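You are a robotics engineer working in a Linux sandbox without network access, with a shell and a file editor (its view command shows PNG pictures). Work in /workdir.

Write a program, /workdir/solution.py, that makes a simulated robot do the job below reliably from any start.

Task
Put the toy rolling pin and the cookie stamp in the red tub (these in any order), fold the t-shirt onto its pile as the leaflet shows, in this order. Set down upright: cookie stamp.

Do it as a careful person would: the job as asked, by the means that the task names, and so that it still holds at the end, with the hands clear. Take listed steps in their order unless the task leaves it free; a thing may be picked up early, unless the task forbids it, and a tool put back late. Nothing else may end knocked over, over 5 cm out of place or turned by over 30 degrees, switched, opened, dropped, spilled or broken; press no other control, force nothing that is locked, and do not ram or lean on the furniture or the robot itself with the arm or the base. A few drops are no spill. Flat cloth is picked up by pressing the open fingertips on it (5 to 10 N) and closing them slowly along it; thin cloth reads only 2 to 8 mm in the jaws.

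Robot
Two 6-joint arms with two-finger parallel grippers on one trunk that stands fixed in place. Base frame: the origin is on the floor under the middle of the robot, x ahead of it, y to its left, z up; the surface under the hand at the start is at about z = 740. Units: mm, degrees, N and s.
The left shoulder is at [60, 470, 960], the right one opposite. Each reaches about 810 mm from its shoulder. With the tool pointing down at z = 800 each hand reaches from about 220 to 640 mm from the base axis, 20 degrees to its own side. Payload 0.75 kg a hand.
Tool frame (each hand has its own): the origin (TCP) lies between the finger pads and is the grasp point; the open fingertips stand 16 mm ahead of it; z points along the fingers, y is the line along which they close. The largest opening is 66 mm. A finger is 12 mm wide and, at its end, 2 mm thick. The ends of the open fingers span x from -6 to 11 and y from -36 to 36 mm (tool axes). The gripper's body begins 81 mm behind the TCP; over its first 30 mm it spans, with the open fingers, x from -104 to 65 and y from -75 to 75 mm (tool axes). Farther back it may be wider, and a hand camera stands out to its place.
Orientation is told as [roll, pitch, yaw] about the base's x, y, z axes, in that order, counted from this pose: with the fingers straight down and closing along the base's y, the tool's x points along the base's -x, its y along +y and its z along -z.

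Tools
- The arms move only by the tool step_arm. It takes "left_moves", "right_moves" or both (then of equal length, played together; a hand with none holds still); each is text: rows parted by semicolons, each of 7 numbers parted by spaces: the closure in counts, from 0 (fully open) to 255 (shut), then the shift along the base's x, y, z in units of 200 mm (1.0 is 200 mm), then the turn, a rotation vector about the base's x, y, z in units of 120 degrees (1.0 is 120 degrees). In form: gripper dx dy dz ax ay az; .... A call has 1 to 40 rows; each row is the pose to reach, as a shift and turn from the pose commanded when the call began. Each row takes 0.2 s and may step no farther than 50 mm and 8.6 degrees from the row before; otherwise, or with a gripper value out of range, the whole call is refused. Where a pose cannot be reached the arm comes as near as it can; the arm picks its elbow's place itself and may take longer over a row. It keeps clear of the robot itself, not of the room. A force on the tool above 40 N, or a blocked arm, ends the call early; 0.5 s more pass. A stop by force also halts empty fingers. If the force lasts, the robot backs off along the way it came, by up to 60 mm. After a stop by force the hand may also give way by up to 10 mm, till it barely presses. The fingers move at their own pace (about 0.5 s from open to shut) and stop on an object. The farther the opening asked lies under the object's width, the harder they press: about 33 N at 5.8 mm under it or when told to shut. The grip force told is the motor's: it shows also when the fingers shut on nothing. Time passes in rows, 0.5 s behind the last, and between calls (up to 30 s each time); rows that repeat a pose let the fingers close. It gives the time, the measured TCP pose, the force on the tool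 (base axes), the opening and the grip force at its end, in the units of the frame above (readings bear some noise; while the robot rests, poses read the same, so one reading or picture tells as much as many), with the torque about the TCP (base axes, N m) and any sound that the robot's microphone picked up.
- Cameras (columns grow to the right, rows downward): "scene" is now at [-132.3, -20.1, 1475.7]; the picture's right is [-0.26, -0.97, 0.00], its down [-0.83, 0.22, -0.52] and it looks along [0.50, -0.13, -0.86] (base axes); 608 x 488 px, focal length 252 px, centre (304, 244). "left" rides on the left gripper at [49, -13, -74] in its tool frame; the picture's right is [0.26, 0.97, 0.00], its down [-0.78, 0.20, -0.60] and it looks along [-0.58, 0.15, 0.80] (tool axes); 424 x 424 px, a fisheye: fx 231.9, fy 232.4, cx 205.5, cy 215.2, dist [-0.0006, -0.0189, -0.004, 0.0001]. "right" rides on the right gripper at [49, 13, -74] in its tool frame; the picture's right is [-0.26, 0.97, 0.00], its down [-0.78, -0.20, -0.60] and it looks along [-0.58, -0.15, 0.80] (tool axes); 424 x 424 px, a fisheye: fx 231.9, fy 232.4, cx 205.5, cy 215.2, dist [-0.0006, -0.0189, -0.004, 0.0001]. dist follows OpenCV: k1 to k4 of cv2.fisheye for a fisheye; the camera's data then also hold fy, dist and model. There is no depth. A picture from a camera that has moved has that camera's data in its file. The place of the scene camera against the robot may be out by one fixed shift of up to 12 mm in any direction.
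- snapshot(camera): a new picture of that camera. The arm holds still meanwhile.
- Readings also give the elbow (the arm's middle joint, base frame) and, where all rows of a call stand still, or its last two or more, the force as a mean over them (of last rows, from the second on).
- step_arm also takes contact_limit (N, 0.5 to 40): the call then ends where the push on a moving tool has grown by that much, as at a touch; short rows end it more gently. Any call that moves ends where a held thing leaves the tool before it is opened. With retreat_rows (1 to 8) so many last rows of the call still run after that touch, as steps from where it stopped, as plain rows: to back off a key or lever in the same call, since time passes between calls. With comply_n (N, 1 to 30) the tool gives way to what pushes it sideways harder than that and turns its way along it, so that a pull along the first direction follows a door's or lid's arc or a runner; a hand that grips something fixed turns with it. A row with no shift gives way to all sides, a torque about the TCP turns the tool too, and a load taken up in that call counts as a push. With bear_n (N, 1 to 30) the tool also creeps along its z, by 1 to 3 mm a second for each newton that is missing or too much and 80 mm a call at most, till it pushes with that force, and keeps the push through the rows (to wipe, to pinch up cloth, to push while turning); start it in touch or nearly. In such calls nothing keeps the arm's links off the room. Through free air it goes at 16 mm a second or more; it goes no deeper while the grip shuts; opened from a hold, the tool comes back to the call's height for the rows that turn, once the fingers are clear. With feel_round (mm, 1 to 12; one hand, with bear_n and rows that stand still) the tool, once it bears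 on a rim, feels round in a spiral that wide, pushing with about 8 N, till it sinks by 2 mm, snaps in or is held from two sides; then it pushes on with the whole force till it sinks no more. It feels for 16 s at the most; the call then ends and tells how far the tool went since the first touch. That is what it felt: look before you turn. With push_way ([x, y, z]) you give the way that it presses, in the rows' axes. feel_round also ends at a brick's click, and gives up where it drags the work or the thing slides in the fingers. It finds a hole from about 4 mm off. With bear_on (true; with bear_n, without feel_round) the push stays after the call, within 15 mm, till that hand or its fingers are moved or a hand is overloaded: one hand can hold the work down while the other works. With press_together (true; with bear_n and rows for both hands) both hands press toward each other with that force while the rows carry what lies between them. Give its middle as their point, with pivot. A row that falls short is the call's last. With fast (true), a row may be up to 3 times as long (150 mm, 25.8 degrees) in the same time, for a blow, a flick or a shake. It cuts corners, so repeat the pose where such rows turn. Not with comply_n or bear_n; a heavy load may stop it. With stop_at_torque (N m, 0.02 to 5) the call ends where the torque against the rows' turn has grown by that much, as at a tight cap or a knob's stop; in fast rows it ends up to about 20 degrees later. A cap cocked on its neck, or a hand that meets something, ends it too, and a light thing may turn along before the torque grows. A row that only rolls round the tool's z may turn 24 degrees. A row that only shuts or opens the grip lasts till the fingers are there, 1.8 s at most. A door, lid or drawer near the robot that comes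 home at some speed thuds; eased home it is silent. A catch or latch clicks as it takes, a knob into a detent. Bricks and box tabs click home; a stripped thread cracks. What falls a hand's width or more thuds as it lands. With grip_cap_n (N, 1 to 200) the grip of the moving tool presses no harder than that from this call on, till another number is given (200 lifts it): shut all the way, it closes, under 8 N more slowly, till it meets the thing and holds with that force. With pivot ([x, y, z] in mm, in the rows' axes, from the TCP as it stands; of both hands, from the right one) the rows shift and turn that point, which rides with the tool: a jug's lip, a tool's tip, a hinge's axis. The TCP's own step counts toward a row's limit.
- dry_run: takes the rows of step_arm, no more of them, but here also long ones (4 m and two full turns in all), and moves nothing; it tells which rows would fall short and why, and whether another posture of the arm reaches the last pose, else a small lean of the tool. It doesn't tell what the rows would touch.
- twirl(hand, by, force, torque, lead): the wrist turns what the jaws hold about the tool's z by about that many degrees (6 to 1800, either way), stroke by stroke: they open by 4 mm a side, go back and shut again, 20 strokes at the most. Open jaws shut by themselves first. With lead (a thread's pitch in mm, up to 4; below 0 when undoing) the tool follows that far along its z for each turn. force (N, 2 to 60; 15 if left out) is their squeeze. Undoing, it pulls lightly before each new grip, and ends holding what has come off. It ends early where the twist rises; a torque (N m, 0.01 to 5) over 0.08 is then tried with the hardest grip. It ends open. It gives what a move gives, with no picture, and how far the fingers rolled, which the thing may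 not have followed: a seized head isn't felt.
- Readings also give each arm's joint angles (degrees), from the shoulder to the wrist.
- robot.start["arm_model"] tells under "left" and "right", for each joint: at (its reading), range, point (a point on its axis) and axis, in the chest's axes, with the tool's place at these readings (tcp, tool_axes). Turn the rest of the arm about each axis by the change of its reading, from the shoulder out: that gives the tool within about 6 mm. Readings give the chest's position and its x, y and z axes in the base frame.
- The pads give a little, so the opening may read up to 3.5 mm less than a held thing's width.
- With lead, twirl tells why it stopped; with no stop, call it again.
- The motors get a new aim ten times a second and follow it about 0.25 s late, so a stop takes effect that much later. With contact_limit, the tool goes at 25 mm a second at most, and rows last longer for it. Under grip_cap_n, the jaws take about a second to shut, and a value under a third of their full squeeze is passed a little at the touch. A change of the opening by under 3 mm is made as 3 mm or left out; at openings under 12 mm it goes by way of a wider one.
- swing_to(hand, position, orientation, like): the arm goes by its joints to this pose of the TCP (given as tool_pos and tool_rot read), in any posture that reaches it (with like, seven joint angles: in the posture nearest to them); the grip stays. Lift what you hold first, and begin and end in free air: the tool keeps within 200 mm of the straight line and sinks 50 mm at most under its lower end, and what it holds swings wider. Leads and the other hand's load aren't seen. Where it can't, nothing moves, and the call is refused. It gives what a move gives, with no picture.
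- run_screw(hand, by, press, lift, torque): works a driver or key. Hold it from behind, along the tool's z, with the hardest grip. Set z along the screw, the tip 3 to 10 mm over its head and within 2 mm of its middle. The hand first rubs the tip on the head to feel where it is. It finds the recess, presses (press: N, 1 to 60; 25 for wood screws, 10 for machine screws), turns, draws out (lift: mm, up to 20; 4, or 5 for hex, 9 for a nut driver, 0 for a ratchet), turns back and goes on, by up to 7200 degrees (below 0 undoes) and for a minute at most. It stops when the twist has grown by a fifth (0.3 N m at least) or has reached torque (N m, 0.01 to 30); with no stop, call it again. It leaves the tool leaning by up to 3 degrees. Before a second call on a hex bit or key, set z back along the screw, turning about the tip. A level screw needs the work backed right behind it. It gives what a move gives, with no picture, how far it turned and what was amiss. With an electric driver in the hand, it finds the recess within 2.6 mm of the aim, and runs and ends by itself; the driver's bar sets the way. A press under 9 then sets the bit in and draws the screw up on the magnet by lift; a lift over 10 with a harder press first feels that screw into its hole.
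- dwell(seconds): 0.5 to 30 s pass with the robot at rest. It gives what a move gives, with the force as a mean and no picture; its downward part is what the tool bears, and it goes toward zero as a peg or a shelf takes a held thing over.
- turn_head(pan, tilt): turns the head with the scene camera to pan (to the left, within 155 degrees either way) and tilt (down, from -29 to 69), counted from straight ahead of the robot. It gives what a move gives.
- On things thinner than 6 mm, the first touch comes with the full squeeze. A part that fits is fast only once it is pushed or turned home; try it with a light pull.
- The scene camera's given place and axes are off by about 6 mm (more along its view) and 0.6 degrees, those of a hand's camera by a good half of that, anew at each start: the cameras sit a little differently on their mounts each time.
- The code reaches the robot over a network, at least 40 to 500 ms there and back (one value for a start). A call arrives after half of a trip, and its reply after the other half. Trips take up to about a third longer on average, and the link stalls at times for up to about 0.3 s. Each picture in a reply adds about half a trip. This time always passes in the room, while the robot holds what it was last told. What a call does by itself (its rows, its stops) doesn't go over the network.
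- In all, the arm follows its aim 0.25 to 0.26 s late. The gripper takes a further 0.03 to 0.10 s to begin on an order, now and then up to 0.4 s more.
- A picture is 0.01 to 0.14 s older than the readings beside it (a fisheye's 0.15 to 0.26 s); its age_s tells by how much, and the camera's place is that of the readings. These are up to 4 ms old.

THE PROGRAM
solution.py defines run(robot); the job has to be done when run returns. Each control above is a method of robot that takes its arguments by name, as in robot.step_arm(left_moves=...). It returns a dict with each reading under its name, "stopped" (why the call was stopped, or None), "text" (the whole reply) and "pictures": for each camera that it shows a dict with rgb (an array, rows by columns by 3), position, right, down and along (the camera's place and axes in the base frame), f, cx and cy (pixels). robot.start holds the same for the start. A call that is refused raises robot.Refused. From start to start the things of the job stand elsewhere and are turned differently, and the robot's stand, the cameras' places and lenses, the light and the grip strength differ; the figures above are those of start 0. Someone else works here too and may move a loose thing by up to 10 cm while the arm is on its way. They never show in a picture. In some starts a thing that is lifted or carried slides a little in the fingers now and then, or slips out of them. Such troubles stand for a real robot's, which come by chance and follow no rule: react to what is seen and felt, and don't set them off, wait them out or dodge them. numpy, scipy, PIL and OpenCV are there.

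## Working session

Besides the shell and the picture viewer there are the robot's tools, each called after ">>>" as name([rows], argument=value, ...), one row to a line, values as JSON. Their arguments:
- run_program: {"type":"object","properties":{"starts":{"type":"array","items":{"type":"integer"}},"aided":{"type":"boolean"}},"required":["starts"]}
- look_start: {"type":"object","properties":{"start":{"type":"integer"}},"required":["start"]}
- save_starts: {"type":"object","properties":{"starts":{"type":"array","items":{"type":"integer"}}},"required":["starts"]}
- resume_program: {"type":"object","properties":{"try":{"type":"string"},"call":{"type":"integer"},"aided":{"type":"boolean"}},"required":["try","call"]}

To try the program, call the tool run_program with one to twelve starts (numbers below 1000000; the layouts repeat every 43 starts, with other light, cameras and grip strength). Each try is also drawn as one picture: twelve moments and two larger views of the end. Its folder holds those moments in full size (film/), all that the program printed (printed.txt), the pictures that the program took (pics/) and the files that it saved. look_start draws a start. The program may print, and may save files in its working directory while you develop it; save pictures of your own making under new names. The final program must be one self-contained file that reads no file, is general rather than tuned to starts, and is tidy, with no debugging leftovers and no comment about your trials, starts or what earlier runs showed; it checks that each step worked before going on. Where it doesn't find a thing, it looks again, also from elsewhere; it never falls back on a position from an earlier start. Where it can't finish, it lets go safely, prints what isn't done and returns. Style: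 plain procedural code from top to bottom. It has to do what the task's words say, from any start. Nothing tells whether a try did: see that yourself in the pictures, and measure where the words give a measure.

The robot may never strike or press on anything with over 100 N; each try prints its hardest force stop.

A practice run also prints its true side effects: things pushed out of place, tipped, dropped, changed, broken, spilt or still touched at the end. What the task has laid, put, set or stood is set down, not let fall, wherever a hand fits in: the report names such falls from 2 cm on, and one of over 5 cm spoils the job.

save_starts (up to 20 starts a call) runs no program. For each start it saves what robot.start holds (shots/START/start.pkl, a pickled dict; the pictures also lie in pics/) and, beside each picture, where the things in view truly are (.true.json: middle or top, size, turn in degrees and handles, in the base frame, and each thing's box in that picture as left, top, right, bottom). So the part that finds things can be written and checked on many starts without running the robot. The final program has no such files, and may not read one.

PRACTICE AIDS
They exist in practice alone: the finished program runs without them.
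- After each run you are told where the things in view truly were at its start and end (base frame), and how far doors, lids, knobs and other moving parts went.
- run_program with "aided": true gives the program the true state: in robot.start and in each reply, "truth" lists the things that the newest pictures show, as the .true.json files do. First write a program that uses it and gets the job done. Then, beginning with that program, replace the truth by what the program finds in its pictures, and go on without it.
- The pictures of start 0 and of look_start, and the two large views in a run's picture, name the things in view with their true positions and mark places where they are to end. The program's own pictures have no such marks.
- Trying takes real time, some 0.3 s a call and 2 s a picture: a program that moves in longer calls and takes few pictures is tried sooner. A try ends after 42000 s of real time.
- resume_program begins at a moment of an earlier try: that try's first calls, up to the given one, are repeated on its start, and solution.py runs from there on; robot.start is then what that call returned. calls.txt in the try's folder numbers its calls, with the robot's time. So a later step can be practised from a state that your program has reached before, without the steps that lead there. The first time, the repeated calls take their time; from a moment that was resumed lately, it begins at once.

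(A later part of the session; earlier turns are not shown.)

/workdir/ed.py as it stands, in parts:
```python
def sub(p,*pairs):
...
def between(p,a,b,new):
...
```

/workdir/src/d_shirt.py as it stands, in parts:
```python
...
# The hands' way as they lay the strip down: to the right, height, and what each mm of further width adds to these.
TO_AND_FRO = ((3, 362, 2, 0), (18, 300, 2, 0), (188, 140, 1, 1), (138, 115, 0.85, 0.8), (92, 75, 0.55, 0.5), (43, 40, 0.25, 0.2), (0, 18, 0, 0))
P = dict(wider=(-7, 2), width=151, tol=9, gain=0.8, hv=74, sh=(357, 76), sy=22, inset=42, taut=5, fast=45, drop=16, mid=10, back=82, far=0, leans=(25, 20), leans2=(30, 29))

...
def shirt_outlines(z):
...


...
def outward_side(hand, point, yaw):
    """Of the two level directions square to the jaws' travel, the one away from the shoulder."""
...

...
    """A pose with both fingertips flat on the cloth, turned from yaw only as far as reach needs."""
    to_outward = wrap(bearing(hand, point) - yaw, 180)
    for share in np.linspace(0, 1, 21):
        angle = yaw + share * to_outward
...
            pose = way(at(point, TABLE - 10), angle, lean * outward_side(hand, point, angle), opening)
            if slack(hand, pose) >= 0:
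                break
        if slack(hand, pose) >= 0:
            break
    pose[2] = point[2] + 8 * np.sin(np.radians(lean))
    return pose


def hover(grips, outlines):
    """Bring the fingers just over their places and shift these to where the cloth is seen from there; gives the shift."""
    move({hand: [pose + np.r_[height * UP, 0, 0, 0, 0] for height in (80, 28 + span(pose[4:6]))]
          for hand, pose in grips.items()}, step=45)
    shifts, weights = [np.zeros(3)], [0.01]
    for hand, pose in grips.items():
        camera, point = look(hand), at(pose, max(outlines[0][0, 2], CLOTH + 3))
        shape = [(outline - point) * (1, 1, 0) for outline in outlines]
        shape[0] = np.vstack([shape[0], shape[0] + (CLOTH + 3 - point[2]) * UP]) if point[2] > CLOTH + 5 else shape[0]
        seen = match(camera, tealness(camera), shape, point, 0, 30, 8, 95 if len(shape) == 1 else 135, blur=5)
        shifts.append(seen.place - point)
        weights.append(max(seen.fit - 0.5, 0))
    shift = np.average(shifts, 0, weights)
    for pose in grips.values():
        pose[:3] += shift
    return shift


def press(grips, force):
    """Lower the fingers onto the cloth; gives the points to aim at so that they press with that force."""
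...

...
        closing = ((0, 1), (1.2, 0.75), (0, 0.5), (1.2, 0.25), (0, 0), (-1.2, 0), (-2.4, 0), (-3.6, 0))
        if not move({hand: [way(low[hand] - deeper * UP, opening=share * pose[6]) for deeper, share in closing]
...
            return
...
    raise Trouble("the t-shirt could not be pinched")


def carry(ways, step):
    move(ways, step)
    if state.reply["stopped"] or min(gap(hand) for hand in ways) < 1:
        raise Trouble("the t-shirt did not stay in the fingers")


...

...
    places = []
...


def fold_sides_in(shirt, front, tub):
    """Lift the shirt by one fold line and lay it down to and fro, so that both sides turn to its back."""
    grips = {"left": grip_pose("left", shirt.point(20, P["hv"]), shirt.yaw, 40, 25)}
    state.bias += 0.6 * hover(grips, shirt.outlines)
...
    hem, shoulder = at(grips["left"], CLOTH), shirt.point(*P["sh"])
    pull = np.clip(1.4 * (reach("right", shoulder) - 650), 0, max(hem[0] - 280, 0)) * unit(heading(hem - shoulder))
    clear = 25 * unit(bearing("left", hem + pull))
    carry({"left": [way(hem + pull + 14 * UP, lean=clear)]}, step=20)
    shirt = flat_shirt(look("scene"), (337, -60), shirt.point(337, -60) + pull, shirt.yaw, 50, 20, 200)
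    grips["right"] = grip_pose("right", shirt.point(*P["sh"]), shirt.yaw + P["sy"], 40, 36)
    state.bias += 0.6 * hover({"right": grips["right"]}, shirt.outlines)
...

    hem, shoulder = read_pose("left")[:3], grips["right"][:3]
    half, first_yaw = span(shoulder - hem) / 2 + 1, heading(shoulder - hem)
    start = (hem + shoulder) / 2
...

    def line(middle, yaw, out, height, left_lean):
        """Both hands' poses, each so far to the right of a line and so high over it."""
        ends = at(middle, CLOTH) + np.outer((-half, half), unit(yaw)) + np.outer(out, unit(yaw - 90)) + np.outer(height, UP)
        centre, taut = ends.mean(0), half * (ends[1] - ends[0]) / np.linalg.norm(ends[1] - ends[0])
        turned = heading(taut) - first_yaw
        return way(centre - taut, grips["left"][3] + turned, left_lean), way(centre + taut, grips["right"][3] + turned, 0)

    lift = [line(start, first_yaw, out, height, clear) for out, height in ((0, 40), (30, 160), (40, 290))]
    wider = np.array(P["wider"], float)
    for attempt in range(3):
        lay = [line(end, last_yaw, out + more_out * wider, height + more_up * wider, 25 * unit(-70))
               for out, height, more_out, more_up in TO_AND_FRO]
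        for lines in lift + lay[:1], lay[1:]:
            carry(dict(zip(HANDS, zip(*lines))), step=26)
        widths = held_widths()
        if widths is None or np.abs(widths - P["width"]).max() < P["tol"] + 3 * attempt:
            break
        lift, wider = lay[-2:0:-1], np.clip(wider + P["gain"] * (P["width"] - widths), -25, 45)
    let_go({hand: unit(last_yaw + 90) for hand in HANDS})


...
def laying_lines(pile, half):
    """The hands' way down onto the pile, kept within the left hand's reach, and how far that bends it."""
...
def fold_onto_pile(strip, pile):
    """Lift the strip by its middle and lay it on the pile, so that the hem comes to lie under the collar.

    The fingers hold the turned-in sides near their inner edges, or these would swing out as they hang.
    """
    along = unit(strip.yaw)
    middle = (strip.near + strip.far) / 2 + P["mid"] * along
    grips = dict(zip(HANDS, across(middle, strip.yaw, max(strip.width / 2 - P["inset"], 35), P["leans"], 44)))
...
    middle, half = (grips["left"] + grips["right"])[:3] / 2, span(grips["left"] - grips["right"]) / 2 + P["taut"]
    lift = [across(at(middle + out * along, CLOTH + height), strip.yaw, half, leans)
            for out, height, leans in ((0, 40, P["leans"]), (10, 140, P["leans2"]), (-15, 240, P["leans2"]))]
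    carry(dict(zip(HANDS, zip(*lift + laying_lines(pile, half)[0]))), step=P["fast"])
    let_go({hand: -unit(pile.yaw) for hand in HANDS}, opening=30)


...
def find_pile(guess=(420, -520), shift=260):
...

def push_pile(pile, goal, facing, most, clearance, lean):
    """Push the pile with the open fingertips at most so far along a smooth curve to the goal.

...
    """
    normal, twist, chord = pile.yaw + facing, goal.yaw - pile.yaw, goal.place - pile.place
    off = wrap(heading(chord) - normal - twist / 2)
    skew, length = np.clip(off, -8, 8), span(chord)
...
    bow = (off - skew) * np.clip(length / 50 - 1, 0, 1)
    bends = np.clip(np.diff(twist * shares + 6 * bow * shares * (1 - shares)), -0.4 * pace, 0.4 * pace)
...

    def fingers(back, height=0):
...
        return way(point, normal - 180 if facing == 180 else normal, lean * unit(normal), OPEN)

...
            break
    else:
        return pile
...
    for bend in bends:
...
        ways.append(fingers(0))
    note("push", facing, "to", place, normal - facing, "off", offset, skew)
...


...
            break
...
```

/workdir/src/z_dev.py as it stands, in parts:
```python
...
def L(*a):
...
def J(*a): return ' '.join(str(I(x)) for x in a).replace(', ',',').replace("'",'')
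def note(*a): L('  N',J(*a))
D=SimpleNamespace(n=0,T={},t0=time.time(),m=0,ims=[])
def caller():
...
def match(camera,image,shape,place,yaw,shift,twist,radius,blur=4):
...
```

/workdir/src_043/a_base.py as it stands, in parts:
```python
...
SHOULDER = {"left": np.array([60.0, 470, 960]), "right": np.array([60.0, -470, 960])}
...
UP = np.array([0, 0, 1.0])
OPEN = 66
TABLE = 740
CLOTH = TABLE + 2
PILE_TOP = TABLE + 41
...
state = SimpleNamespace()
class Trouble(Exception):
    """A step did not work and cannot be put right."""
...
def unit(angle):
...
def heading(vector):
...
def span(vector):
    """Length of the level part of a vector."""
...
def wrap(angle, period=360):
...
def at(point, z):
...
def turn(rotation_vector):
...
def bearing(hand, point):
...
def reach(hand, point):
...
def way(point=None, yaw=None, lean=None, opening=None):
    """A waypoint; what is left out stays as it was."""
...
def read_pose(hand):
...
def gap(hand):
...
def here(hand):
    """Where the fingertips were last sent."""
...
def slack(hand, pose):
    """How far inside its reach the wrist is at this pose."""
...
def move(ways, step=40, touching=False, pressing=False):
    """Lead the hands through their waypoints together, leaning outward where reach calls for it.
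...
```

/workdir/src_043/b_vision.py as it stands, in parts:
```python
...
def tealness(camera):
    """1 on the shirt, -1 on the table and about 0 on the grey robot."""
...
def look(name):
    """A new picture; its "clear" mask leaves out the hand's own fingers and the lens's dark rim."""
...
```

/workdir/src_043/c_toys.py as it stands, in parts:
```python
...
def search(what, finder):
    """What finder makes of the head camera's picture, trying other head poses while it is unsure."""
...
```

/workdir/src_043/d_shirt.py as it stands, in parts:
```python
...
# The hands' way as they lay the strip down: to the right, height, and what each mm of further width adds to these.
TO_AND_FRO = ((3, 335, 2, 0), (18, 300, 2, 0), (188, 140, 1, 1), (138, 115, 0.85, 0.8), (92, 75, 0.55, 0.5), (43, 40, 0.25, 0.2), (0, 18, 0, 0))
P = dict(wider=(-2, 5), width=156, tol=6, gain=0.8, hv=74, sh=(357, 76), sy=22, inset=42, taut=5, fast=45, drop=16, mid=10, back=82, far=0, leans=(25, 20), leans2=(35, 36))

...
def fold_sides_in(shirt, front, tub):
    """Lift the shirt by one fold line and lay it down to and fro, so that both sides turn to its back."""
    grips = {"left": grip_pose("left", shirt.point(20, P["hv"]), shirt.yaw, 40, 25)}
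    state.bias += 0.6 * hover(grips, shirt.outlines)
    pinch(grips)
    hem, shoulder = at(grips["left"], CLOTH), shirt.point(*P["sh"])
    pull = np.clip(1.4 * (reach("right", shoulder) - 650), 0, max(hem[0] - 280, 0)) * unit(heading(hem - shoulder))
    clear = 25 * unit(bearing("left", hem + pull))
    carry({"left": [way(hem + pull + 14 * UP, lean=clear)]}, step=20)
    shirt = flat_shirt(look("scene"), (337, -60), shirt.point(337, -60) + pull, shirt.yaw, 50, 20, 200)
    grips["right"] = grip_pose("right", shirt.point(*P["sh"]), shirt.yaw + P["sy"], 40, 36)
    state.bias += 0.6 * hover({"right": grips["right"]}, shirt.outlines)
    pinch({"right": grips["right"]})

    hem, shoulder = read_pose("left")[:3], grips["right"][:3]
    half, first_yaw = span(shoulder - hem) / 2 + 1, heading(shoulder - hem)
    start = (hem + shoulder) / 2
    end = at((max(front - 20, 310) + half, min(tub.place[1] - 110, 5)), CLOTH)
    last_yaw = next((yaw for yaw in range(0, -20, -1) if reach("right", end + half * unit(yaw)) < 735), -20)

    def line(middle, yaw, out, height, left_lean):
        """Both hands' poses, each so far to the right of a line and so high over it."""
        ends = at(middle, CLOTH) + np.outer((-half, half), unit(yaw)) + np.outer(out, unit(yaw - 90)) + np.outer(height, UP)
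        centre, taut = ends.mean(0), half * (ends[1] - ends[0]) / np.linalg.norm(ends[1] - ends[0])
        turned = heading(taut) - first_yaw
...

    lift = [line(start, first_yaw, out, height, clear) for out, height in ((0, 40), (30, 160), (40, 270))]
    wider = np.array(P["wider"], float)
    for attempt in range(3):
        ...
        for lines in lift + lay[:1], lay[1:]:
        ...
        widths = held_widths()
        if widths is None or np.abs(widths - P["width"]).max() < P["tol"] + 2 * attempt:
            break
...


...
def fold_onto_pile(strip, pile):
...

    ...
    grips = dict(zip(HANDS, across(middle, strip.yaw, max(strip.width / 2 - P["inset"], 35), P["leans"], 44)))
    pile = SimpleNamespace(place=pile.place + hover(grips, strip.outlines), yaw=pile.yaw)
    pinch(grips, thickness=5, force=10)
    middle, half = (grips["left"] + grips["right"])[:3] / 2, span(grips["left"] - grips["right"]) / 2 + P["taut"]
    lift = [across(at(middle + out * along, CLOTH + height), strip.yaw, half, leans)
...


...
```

>>> resume_program(try="043_start15", call=110)

```text
start 15: the program ran to its end; ended at 272 s after 6 calls; force stops 0; side effects: none; picture: runs/044_start15/film.png
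truly, at the start (base frame, mm): toy rolling pin middle [323.0, 146.0, 756.0], turned -106.0 degrees; kid tub top [505.0, 210.0, 744.0], turned -90.0 degrees; cookie stamp middle [461.0, 61.0, 771.0], turned -70.0 degrees; teal t-shirt middle [505.0, -140.0, 742.0], its own corners (two of the hem, then the upper outer ends) [[287.0, -7.0, 742.0], [314.0, -307.0, 743.0], [626.0, -360.0, 743.0], [586.0, 99.0, 743.0]], the middle of its top edge [684.0, -124.0, 742.0], 100% lying open; red tub middle [505.0, 210.0, 762.0], turned -90.0 degrees; folded yellow t-shirt middle [399.0, -442.0, 770.0], turned -89.0 degrees; folded pink t-shirt middle [405.0, -437.0, 750.0], turned -91.0 degrees
truly, at the end (base frame, mm): toy rolling pin middle [510.0, 189.0, 760.0], turned 4.0 degrees; kid tub top [506.0, 203.0, 744.0], turned -89.0 degrees; cookie stamp middle [443.0, 216.0, 775.0], turned -58.0 degrees; teal t-shirt middle [389.0, -456.0, 795.0], its own corners (two of the hem, then the upper outer ends) [[480.0, -455.0, 791.0], [470.0, -545.0, 784.0], [438.0, -449.0, 801.0], [427.0, -511.0, 808.0]], the middle of its top edge [478.0, -471.0, 787.0], 26% lying open; jam tart middle [365.0, -715.0, 750.0], turned -90.0 degrees; hexagon cake middle [345.0, 610.0, 758.0], turned -90.0 degrees; chocolate brownie middle [455.0, -715.0, 751.0], turned -95.0 degrees; folded yellow t-shirt middle [403.0, -442.0, 770.0], turned -94.0 degrees; honey bun middle [365.0, -800.0, 752.0], turned -90.0 degrees; folded pink t-shirt middle [407.0, -446.0, 750.0], turned -95.0 degrees; cake square middle [455.0, -800.0, 752.0], turned -86.0 degrees; hexagon cake middle [345.0, 700.0, 758.0], turned -90.0 degrees; birthday candle middle [474.0, 670.0, 775.0], turned -90.0 degrees;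 birthday candle middle [474.0, 720.0, 775.0], turned -90.0 degrees; red tub middle [506.0, 203.0, 762.0], turned -89.0 degrees; low wooden block middle [450.0, 720.0, 753.0], turned -90.0 degrees
truly, parts that move: white pastry box inner wall turns from 90 (shut) to 0 (open) degrees: 0 at the start, 0 to 0 on the way, 0 at the end; white pastry box right front ear turns from 90 (shut) to 0 (open) degrees: -0 at the start, -0 to -0 on the way, -0 at the end; white pastry box wall top turns from 90 (shut) to 0 (open) degrees: -0 at the start, -0 to -0 on the way, -0 at the end; white pastry box front wall turns from 90 (shut) to 0 (open) degrees: -0 at the start, -0 to -0 on the way, -0 at the end
```

```bash
cd /workdir && S=2.5 python3 views.py 1 '044_*/view_5.png'
```

```text
(no output)
```

View /workdir/v/a.png

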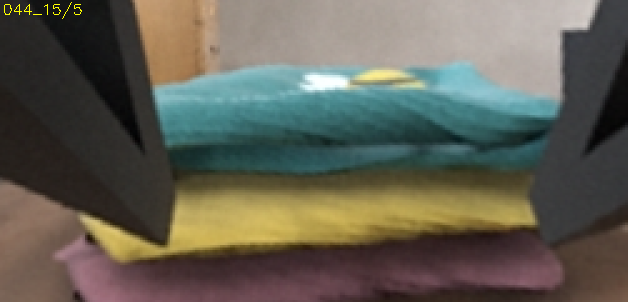

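```bash
cd /workdir && rm -rf src_043 && cp -r src src_043 && python3 - <<'E'
from ed import *
between('d_shirt.py','def grip_pose(','def hover(','''def grip_pose(hand, point, yaw, opening, most_lean, least_lean=0):
    """A pose with both fingertips flat on the cloth, turned from yaw only as far as reach needs."""
    to_outward = wrap(bearing(hand, point) - yaw, 180)
    for share in np.linspace(0, 1, 21):
        angle = yaw + share * to_outward
        for lean in range(least_lean, (most_lean if share < 1 else 44) + 1):
            pose = way(at(point, TABLE - 10), angle, lean * outward_side(hand, point, angle), opening)
            if slack(hand, pose) >= 0:
                break
        if slack(hand, pose) >= 0:
            break
    pose[2] = point[2] + 8 * np.sin(np.radians(lean))
    return pose


''')
between('d_shirt.py','def pinch(','def carry(','''def pinch(grips, nudges, thickness=2.7, force=9):
    """Pinch the cloth through all its plies; a hand that catches too few tries again, shifted by its nudge."""
    empty = dict(grips)
    for attempt, enough in enumerate((thickness, 0.9 * thickness, 1.4)):
        low = press(empty, force + 2 * attempt)
        closing = ((0, 1), (1.2, 0.75), (0, 0.5), (1.2, 0.25), (0, 0), (-1.2, 0), (-2.4, 0), (-3.6, 0))
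        if not move({hand: [way(low[hand] - deeper * UP, opening=share * pose[6]) for deeper, share in closing]
                     for hand, pose in empty.items()}, step=12, pressing=True):
            move({hand: [way(opening=0), way(), way()] for hand in empty}, pressing=True)
        empty = {hand: pose for hand, pose in empty.items() if gap(hand) < enough}
        if not empty:
            return
        for hand, pose in empty.items():
            pose += np.r_[nudges[hand], 0, 0, 0, 4]
        move({hand: [way(opening=pose[6]), way(), way(at(here(hand), pose[2] + 20)), way(pose[:3] + 20 * UP)]
              for hand, pose in empty.items()}, step=20)
    raise Trouble("the t-shirt could not be pinched")


''')
sub('d_shirt.py',
'    pinch(grips)\n','    pinch(grips, {"left": 6 * unit(shirt.yaw)})\n',
'    pinch({"right": grips["right"]})\n','    pinch({"right": grips["right"]}, {"right": -9 * unit(shirt.yaw)})\n',
'''    end = at((max(front - 20, 310) + half, min(tub.place[1] - 110, 5)), CLOTH)
    last_yaw = next((yaw for yaw in range(0, -20, -1) if reach("right", end + half * unit(yaw)) < 735), -20)
''','''    end, last_yaw = laying_place(max(front - 30, 310), half, tub)
''',
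'def fold_sides_in(','''def laying_place(near, half, tub):
    """Middle and heading for the strip's left edge: as far to the left as the tub and the right hand's reach allow."""
    places = []
    for yaw in range(0, -15, -2):
        slope, far = np.tan(np.radians(yaw)), near + 2 * half * unit(yaw)[0]
        by_reach = SHOULDER["right"][1] + np.sqrt(730**2 - (far - SHOULDER["right"][0]) ** 2) - slope * (far - near)
        by_tub = tub.place[1] - 104 - slope * (tub.place[0] - 105 - near)
        places.append((at((near, min(by_reach, by_tub)), CLOTH) + half * unit(yaw), yaw))
    return max(places, key=lambda place: place[0][1])


def fold_sides_in(''',
'((3, 335, 2, 0), (18, 300, 2, 0)','((3, 362, 2, 0), (18, 300, 2, 0)',
'((0, 40), (30, 160), (40, 270))','((0, 40), (30, 160), (40, 290))',
'wider=(-2, 5), width=156, tol=6','wider=(-7, 2), width=151, tol=9',
'P["tol"] + 2 * attempt','P["tol"] + 3 * attempt',
'leans2=(35, 36)','leans2=(30, 29)',
'''    pile = SimpleNamespace(place=pile.place + hover(grips, strip.outlines), yaw=pile.yaw)
    pinch(grips, thickness=5, force=10)
''','''    grips["left"] = grip_pose("left", at(grips["left"], CLOTH + 2), strip.yaw - 90, 44, P["leans"][0] + 1, P["leans"][0])
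    pile = SimpleNamespace(place=pile.place + hover(grips, strip.outlines) + 4 * unit(pile.yaw + 90), yaw=pile.yaw)
    pinch(grips, {"left": 5 * unit(strip.yaw + 90), "right": 5 * unit(strip.yaw - 90)}, thickness=5, force=10)
''')
between('d_shirt.py','def push_pile(',None,'''def push_pile(pile, goal, facing, most, clearance, lean):
    """Push the pile with the open fingertips at most so far along a smooth curve to the goal.

    facing is the way of the push, counted from the collar's. Gives the pose that the pile should then have.
    """
    normal, twist, chord = pile.yaw + facing, goal.yaw - pile.yaw, goal.place - pile.place
    off = wrap(heading(chord) - normal - twist / 2)
    skew, length = np.clip(off, -8, 8), span(chord)
    shares, pace = np.linspace(0, min(most / length, 1), 5), min(most, length) / 4
    bow = (off - skew) * np.clip(length / 50 - 1, 0, 1)
    bends = np.clip(np.diff(twist * shares + 6 * bow * shares * (1 - shares)), -0.4 * pace, 0.4 * pace)
    offset = np.clip(220 * bends.mean() / pace + 3 * skew, -28, 28)
    place, side = at(pile.place, TABLE + 8), 102 if facing == 180 else 90

    def fingers(back, height=0):
        point = place - (side + back) * unit(normal) + offset * unit(normal - 90) + height * UP
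        return way(point, normal - 180 if facing == 180 else normal, lean * unit(normal), OPEN)

    for room in clearance, clearance + 12:
        move({"right": [fingers(room, height) for height in (130, 45)]}, step=48)
        if move({"right": [fingers(room)]}, step=12, touching=True) and read_pose("right")[2] < place[2] + 7:
            break
    else:
        return pile
    ways = [fingers(0)]
    for bend in bends:
        place, normal = place + pace * unit(normal + 1.5 * skew + bend / 2), normal + bend
        ways.append(fingers(0))
    note("push", facing, "to", place, normal - facing, "off", offset, skew)
    move({"right": ways + [fingers(room), fingers(room + 8, 110)]}, step=15, touching=True)
    return SimpleNamespace(place=at(place, pile.place[2]), yaw=normal - facing)


def steer_pile(pile, goal, facing, clearance, lean, find):
    """Push the pile sideways to the goal in stages, allowing each time for how it strayed before."""
    strayed, turned = np.zeros(3), 0
    for stage in range(7):
        note("steer", pile.place, pile.yaw, goal.place, goal.yaw, strayed, turned)
        remaining = (goal.place[1] - pile.place[1]) * np.sign(facing)
        if remaining < 10:
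            break
        target = SimpleNamespace(place=goal.place - strayed * (1, 0, 0), yaw=goal.yaw - turned)
        most = min(0.6 * remaining, 110) if remaining > 60 else remaining - 2
        expected = push_pile(pile, target, facing, most, clearance if stage == 0 else max(clearance, 28), lean)
        pile = find(expected)
        strayed = 0.4 * strayed + 0.5 * np.clip(pile.place - expected.place, -15, 15)
        turned = 0.4 * turned + 0.5 * np.clip(pile.yaw - expected.yaw, -7, 7)
    return pile


def fetch_pile(pile, strip):
    """Bring the pile beside the strip, turned so that both hands reach all over it."""
    beside = strip.outlines[0][np.abs(strip.outlines[0][:, 0] - 405) < 50]
    goal = SimpleNamespace(place=at((376, beside[:, 1].min() - 112), pile.place[2]), yaw=17)
    for _ in range(3):
        pile = steer_pile(pile, goal, 90, 15, 15, lambda expected: find_pile(expected.place, 100))
        note("bent", laying_lines(pile, 40)[1])
        if laying_lines(pile, 40)[1] < 18 or pile.place[0] < goal.place[0] + 10:
            break
        pile = find_pile(push_pile(pile, goal, 180, pile.place[0] - goal.place[0], 25, 15).place, 100)
    if laying_lines(pile, 40)[1] > 40:
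        raise Trouble("the pile could not be brought within reach of both hands")
    return pile


def return_pile(pile, home):
    """Push the pile back to its place, following it by the outline of the shirt on top."""
    top = PILE_TOP + 14
    shape = [(shirt_outlines(top)[0] - pile.place) * (1, 1, 0) @ turn(pile.yaw * UP)]

    def find(expected):
        found = search("pile", lambda camera: match(camera, tealness(camera), shape, at(expected.place - state.bias, top), expected.yaw, 90, 40, 150))
        return SimpleNamespace(place=at(found.place + state.bias, home.place[2]), yaw=found.yaw)

    pile = steer_pile(pile, home, -90, 38, 30, find)
    if span(home.place - pile.place) > 40 or abs(home.yaw - pile.yaw) > 22:
        raise Trouble("the pile is not back in its place")
''')
E
cat >> src/z_dev.py <<'E'
_carry=carry
def carry(ways,step):
    _carry(ways,step)
    if 'fold_sides_in' in caller() and here('left')[2]>1040 and state.robot.start.get('truth') is not None:
        look('scene'); t=D.T.get('teal t-shirt',{}); l=here('left'); R=turn(heading(here('right')-l)*UP); L('  N hang',J((np.array(t['own_corners'])-at(l,740))@R))
E
./mk.sh; sed -i 's/(N held|N folded|G|P home|P back)/(N held|N folded|N bent|G|P home|P back)/; s/ \^  !>|!!/ XX/' h.sh; sed -i "s/| grep -vE '^\[lr\] 4\[0-9\]\\\\.'/| grep -vE '^[lr] [45][0-9]\\\\.|! near'/" h.sh; cat h.sh | cut -c1-200 | head -3; grep -o "grep -vE.*awk" h.sh
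```

```text
#!/bin/bash
for d in runs/$1; do echo -n "== ${d#runs/} "; grep -E '^  (N held|N folded|N bent|G|P home|P back) |^  !>|!!|TROUBLE|pinch<fold_onto' $d/log.txt | sed -E 's/ \[[0-9]+\] / /; s/ q \[.*\]//; s/^  //; s
grep -vE '^[lr] [45][0-9]\.|! near' | awk
```

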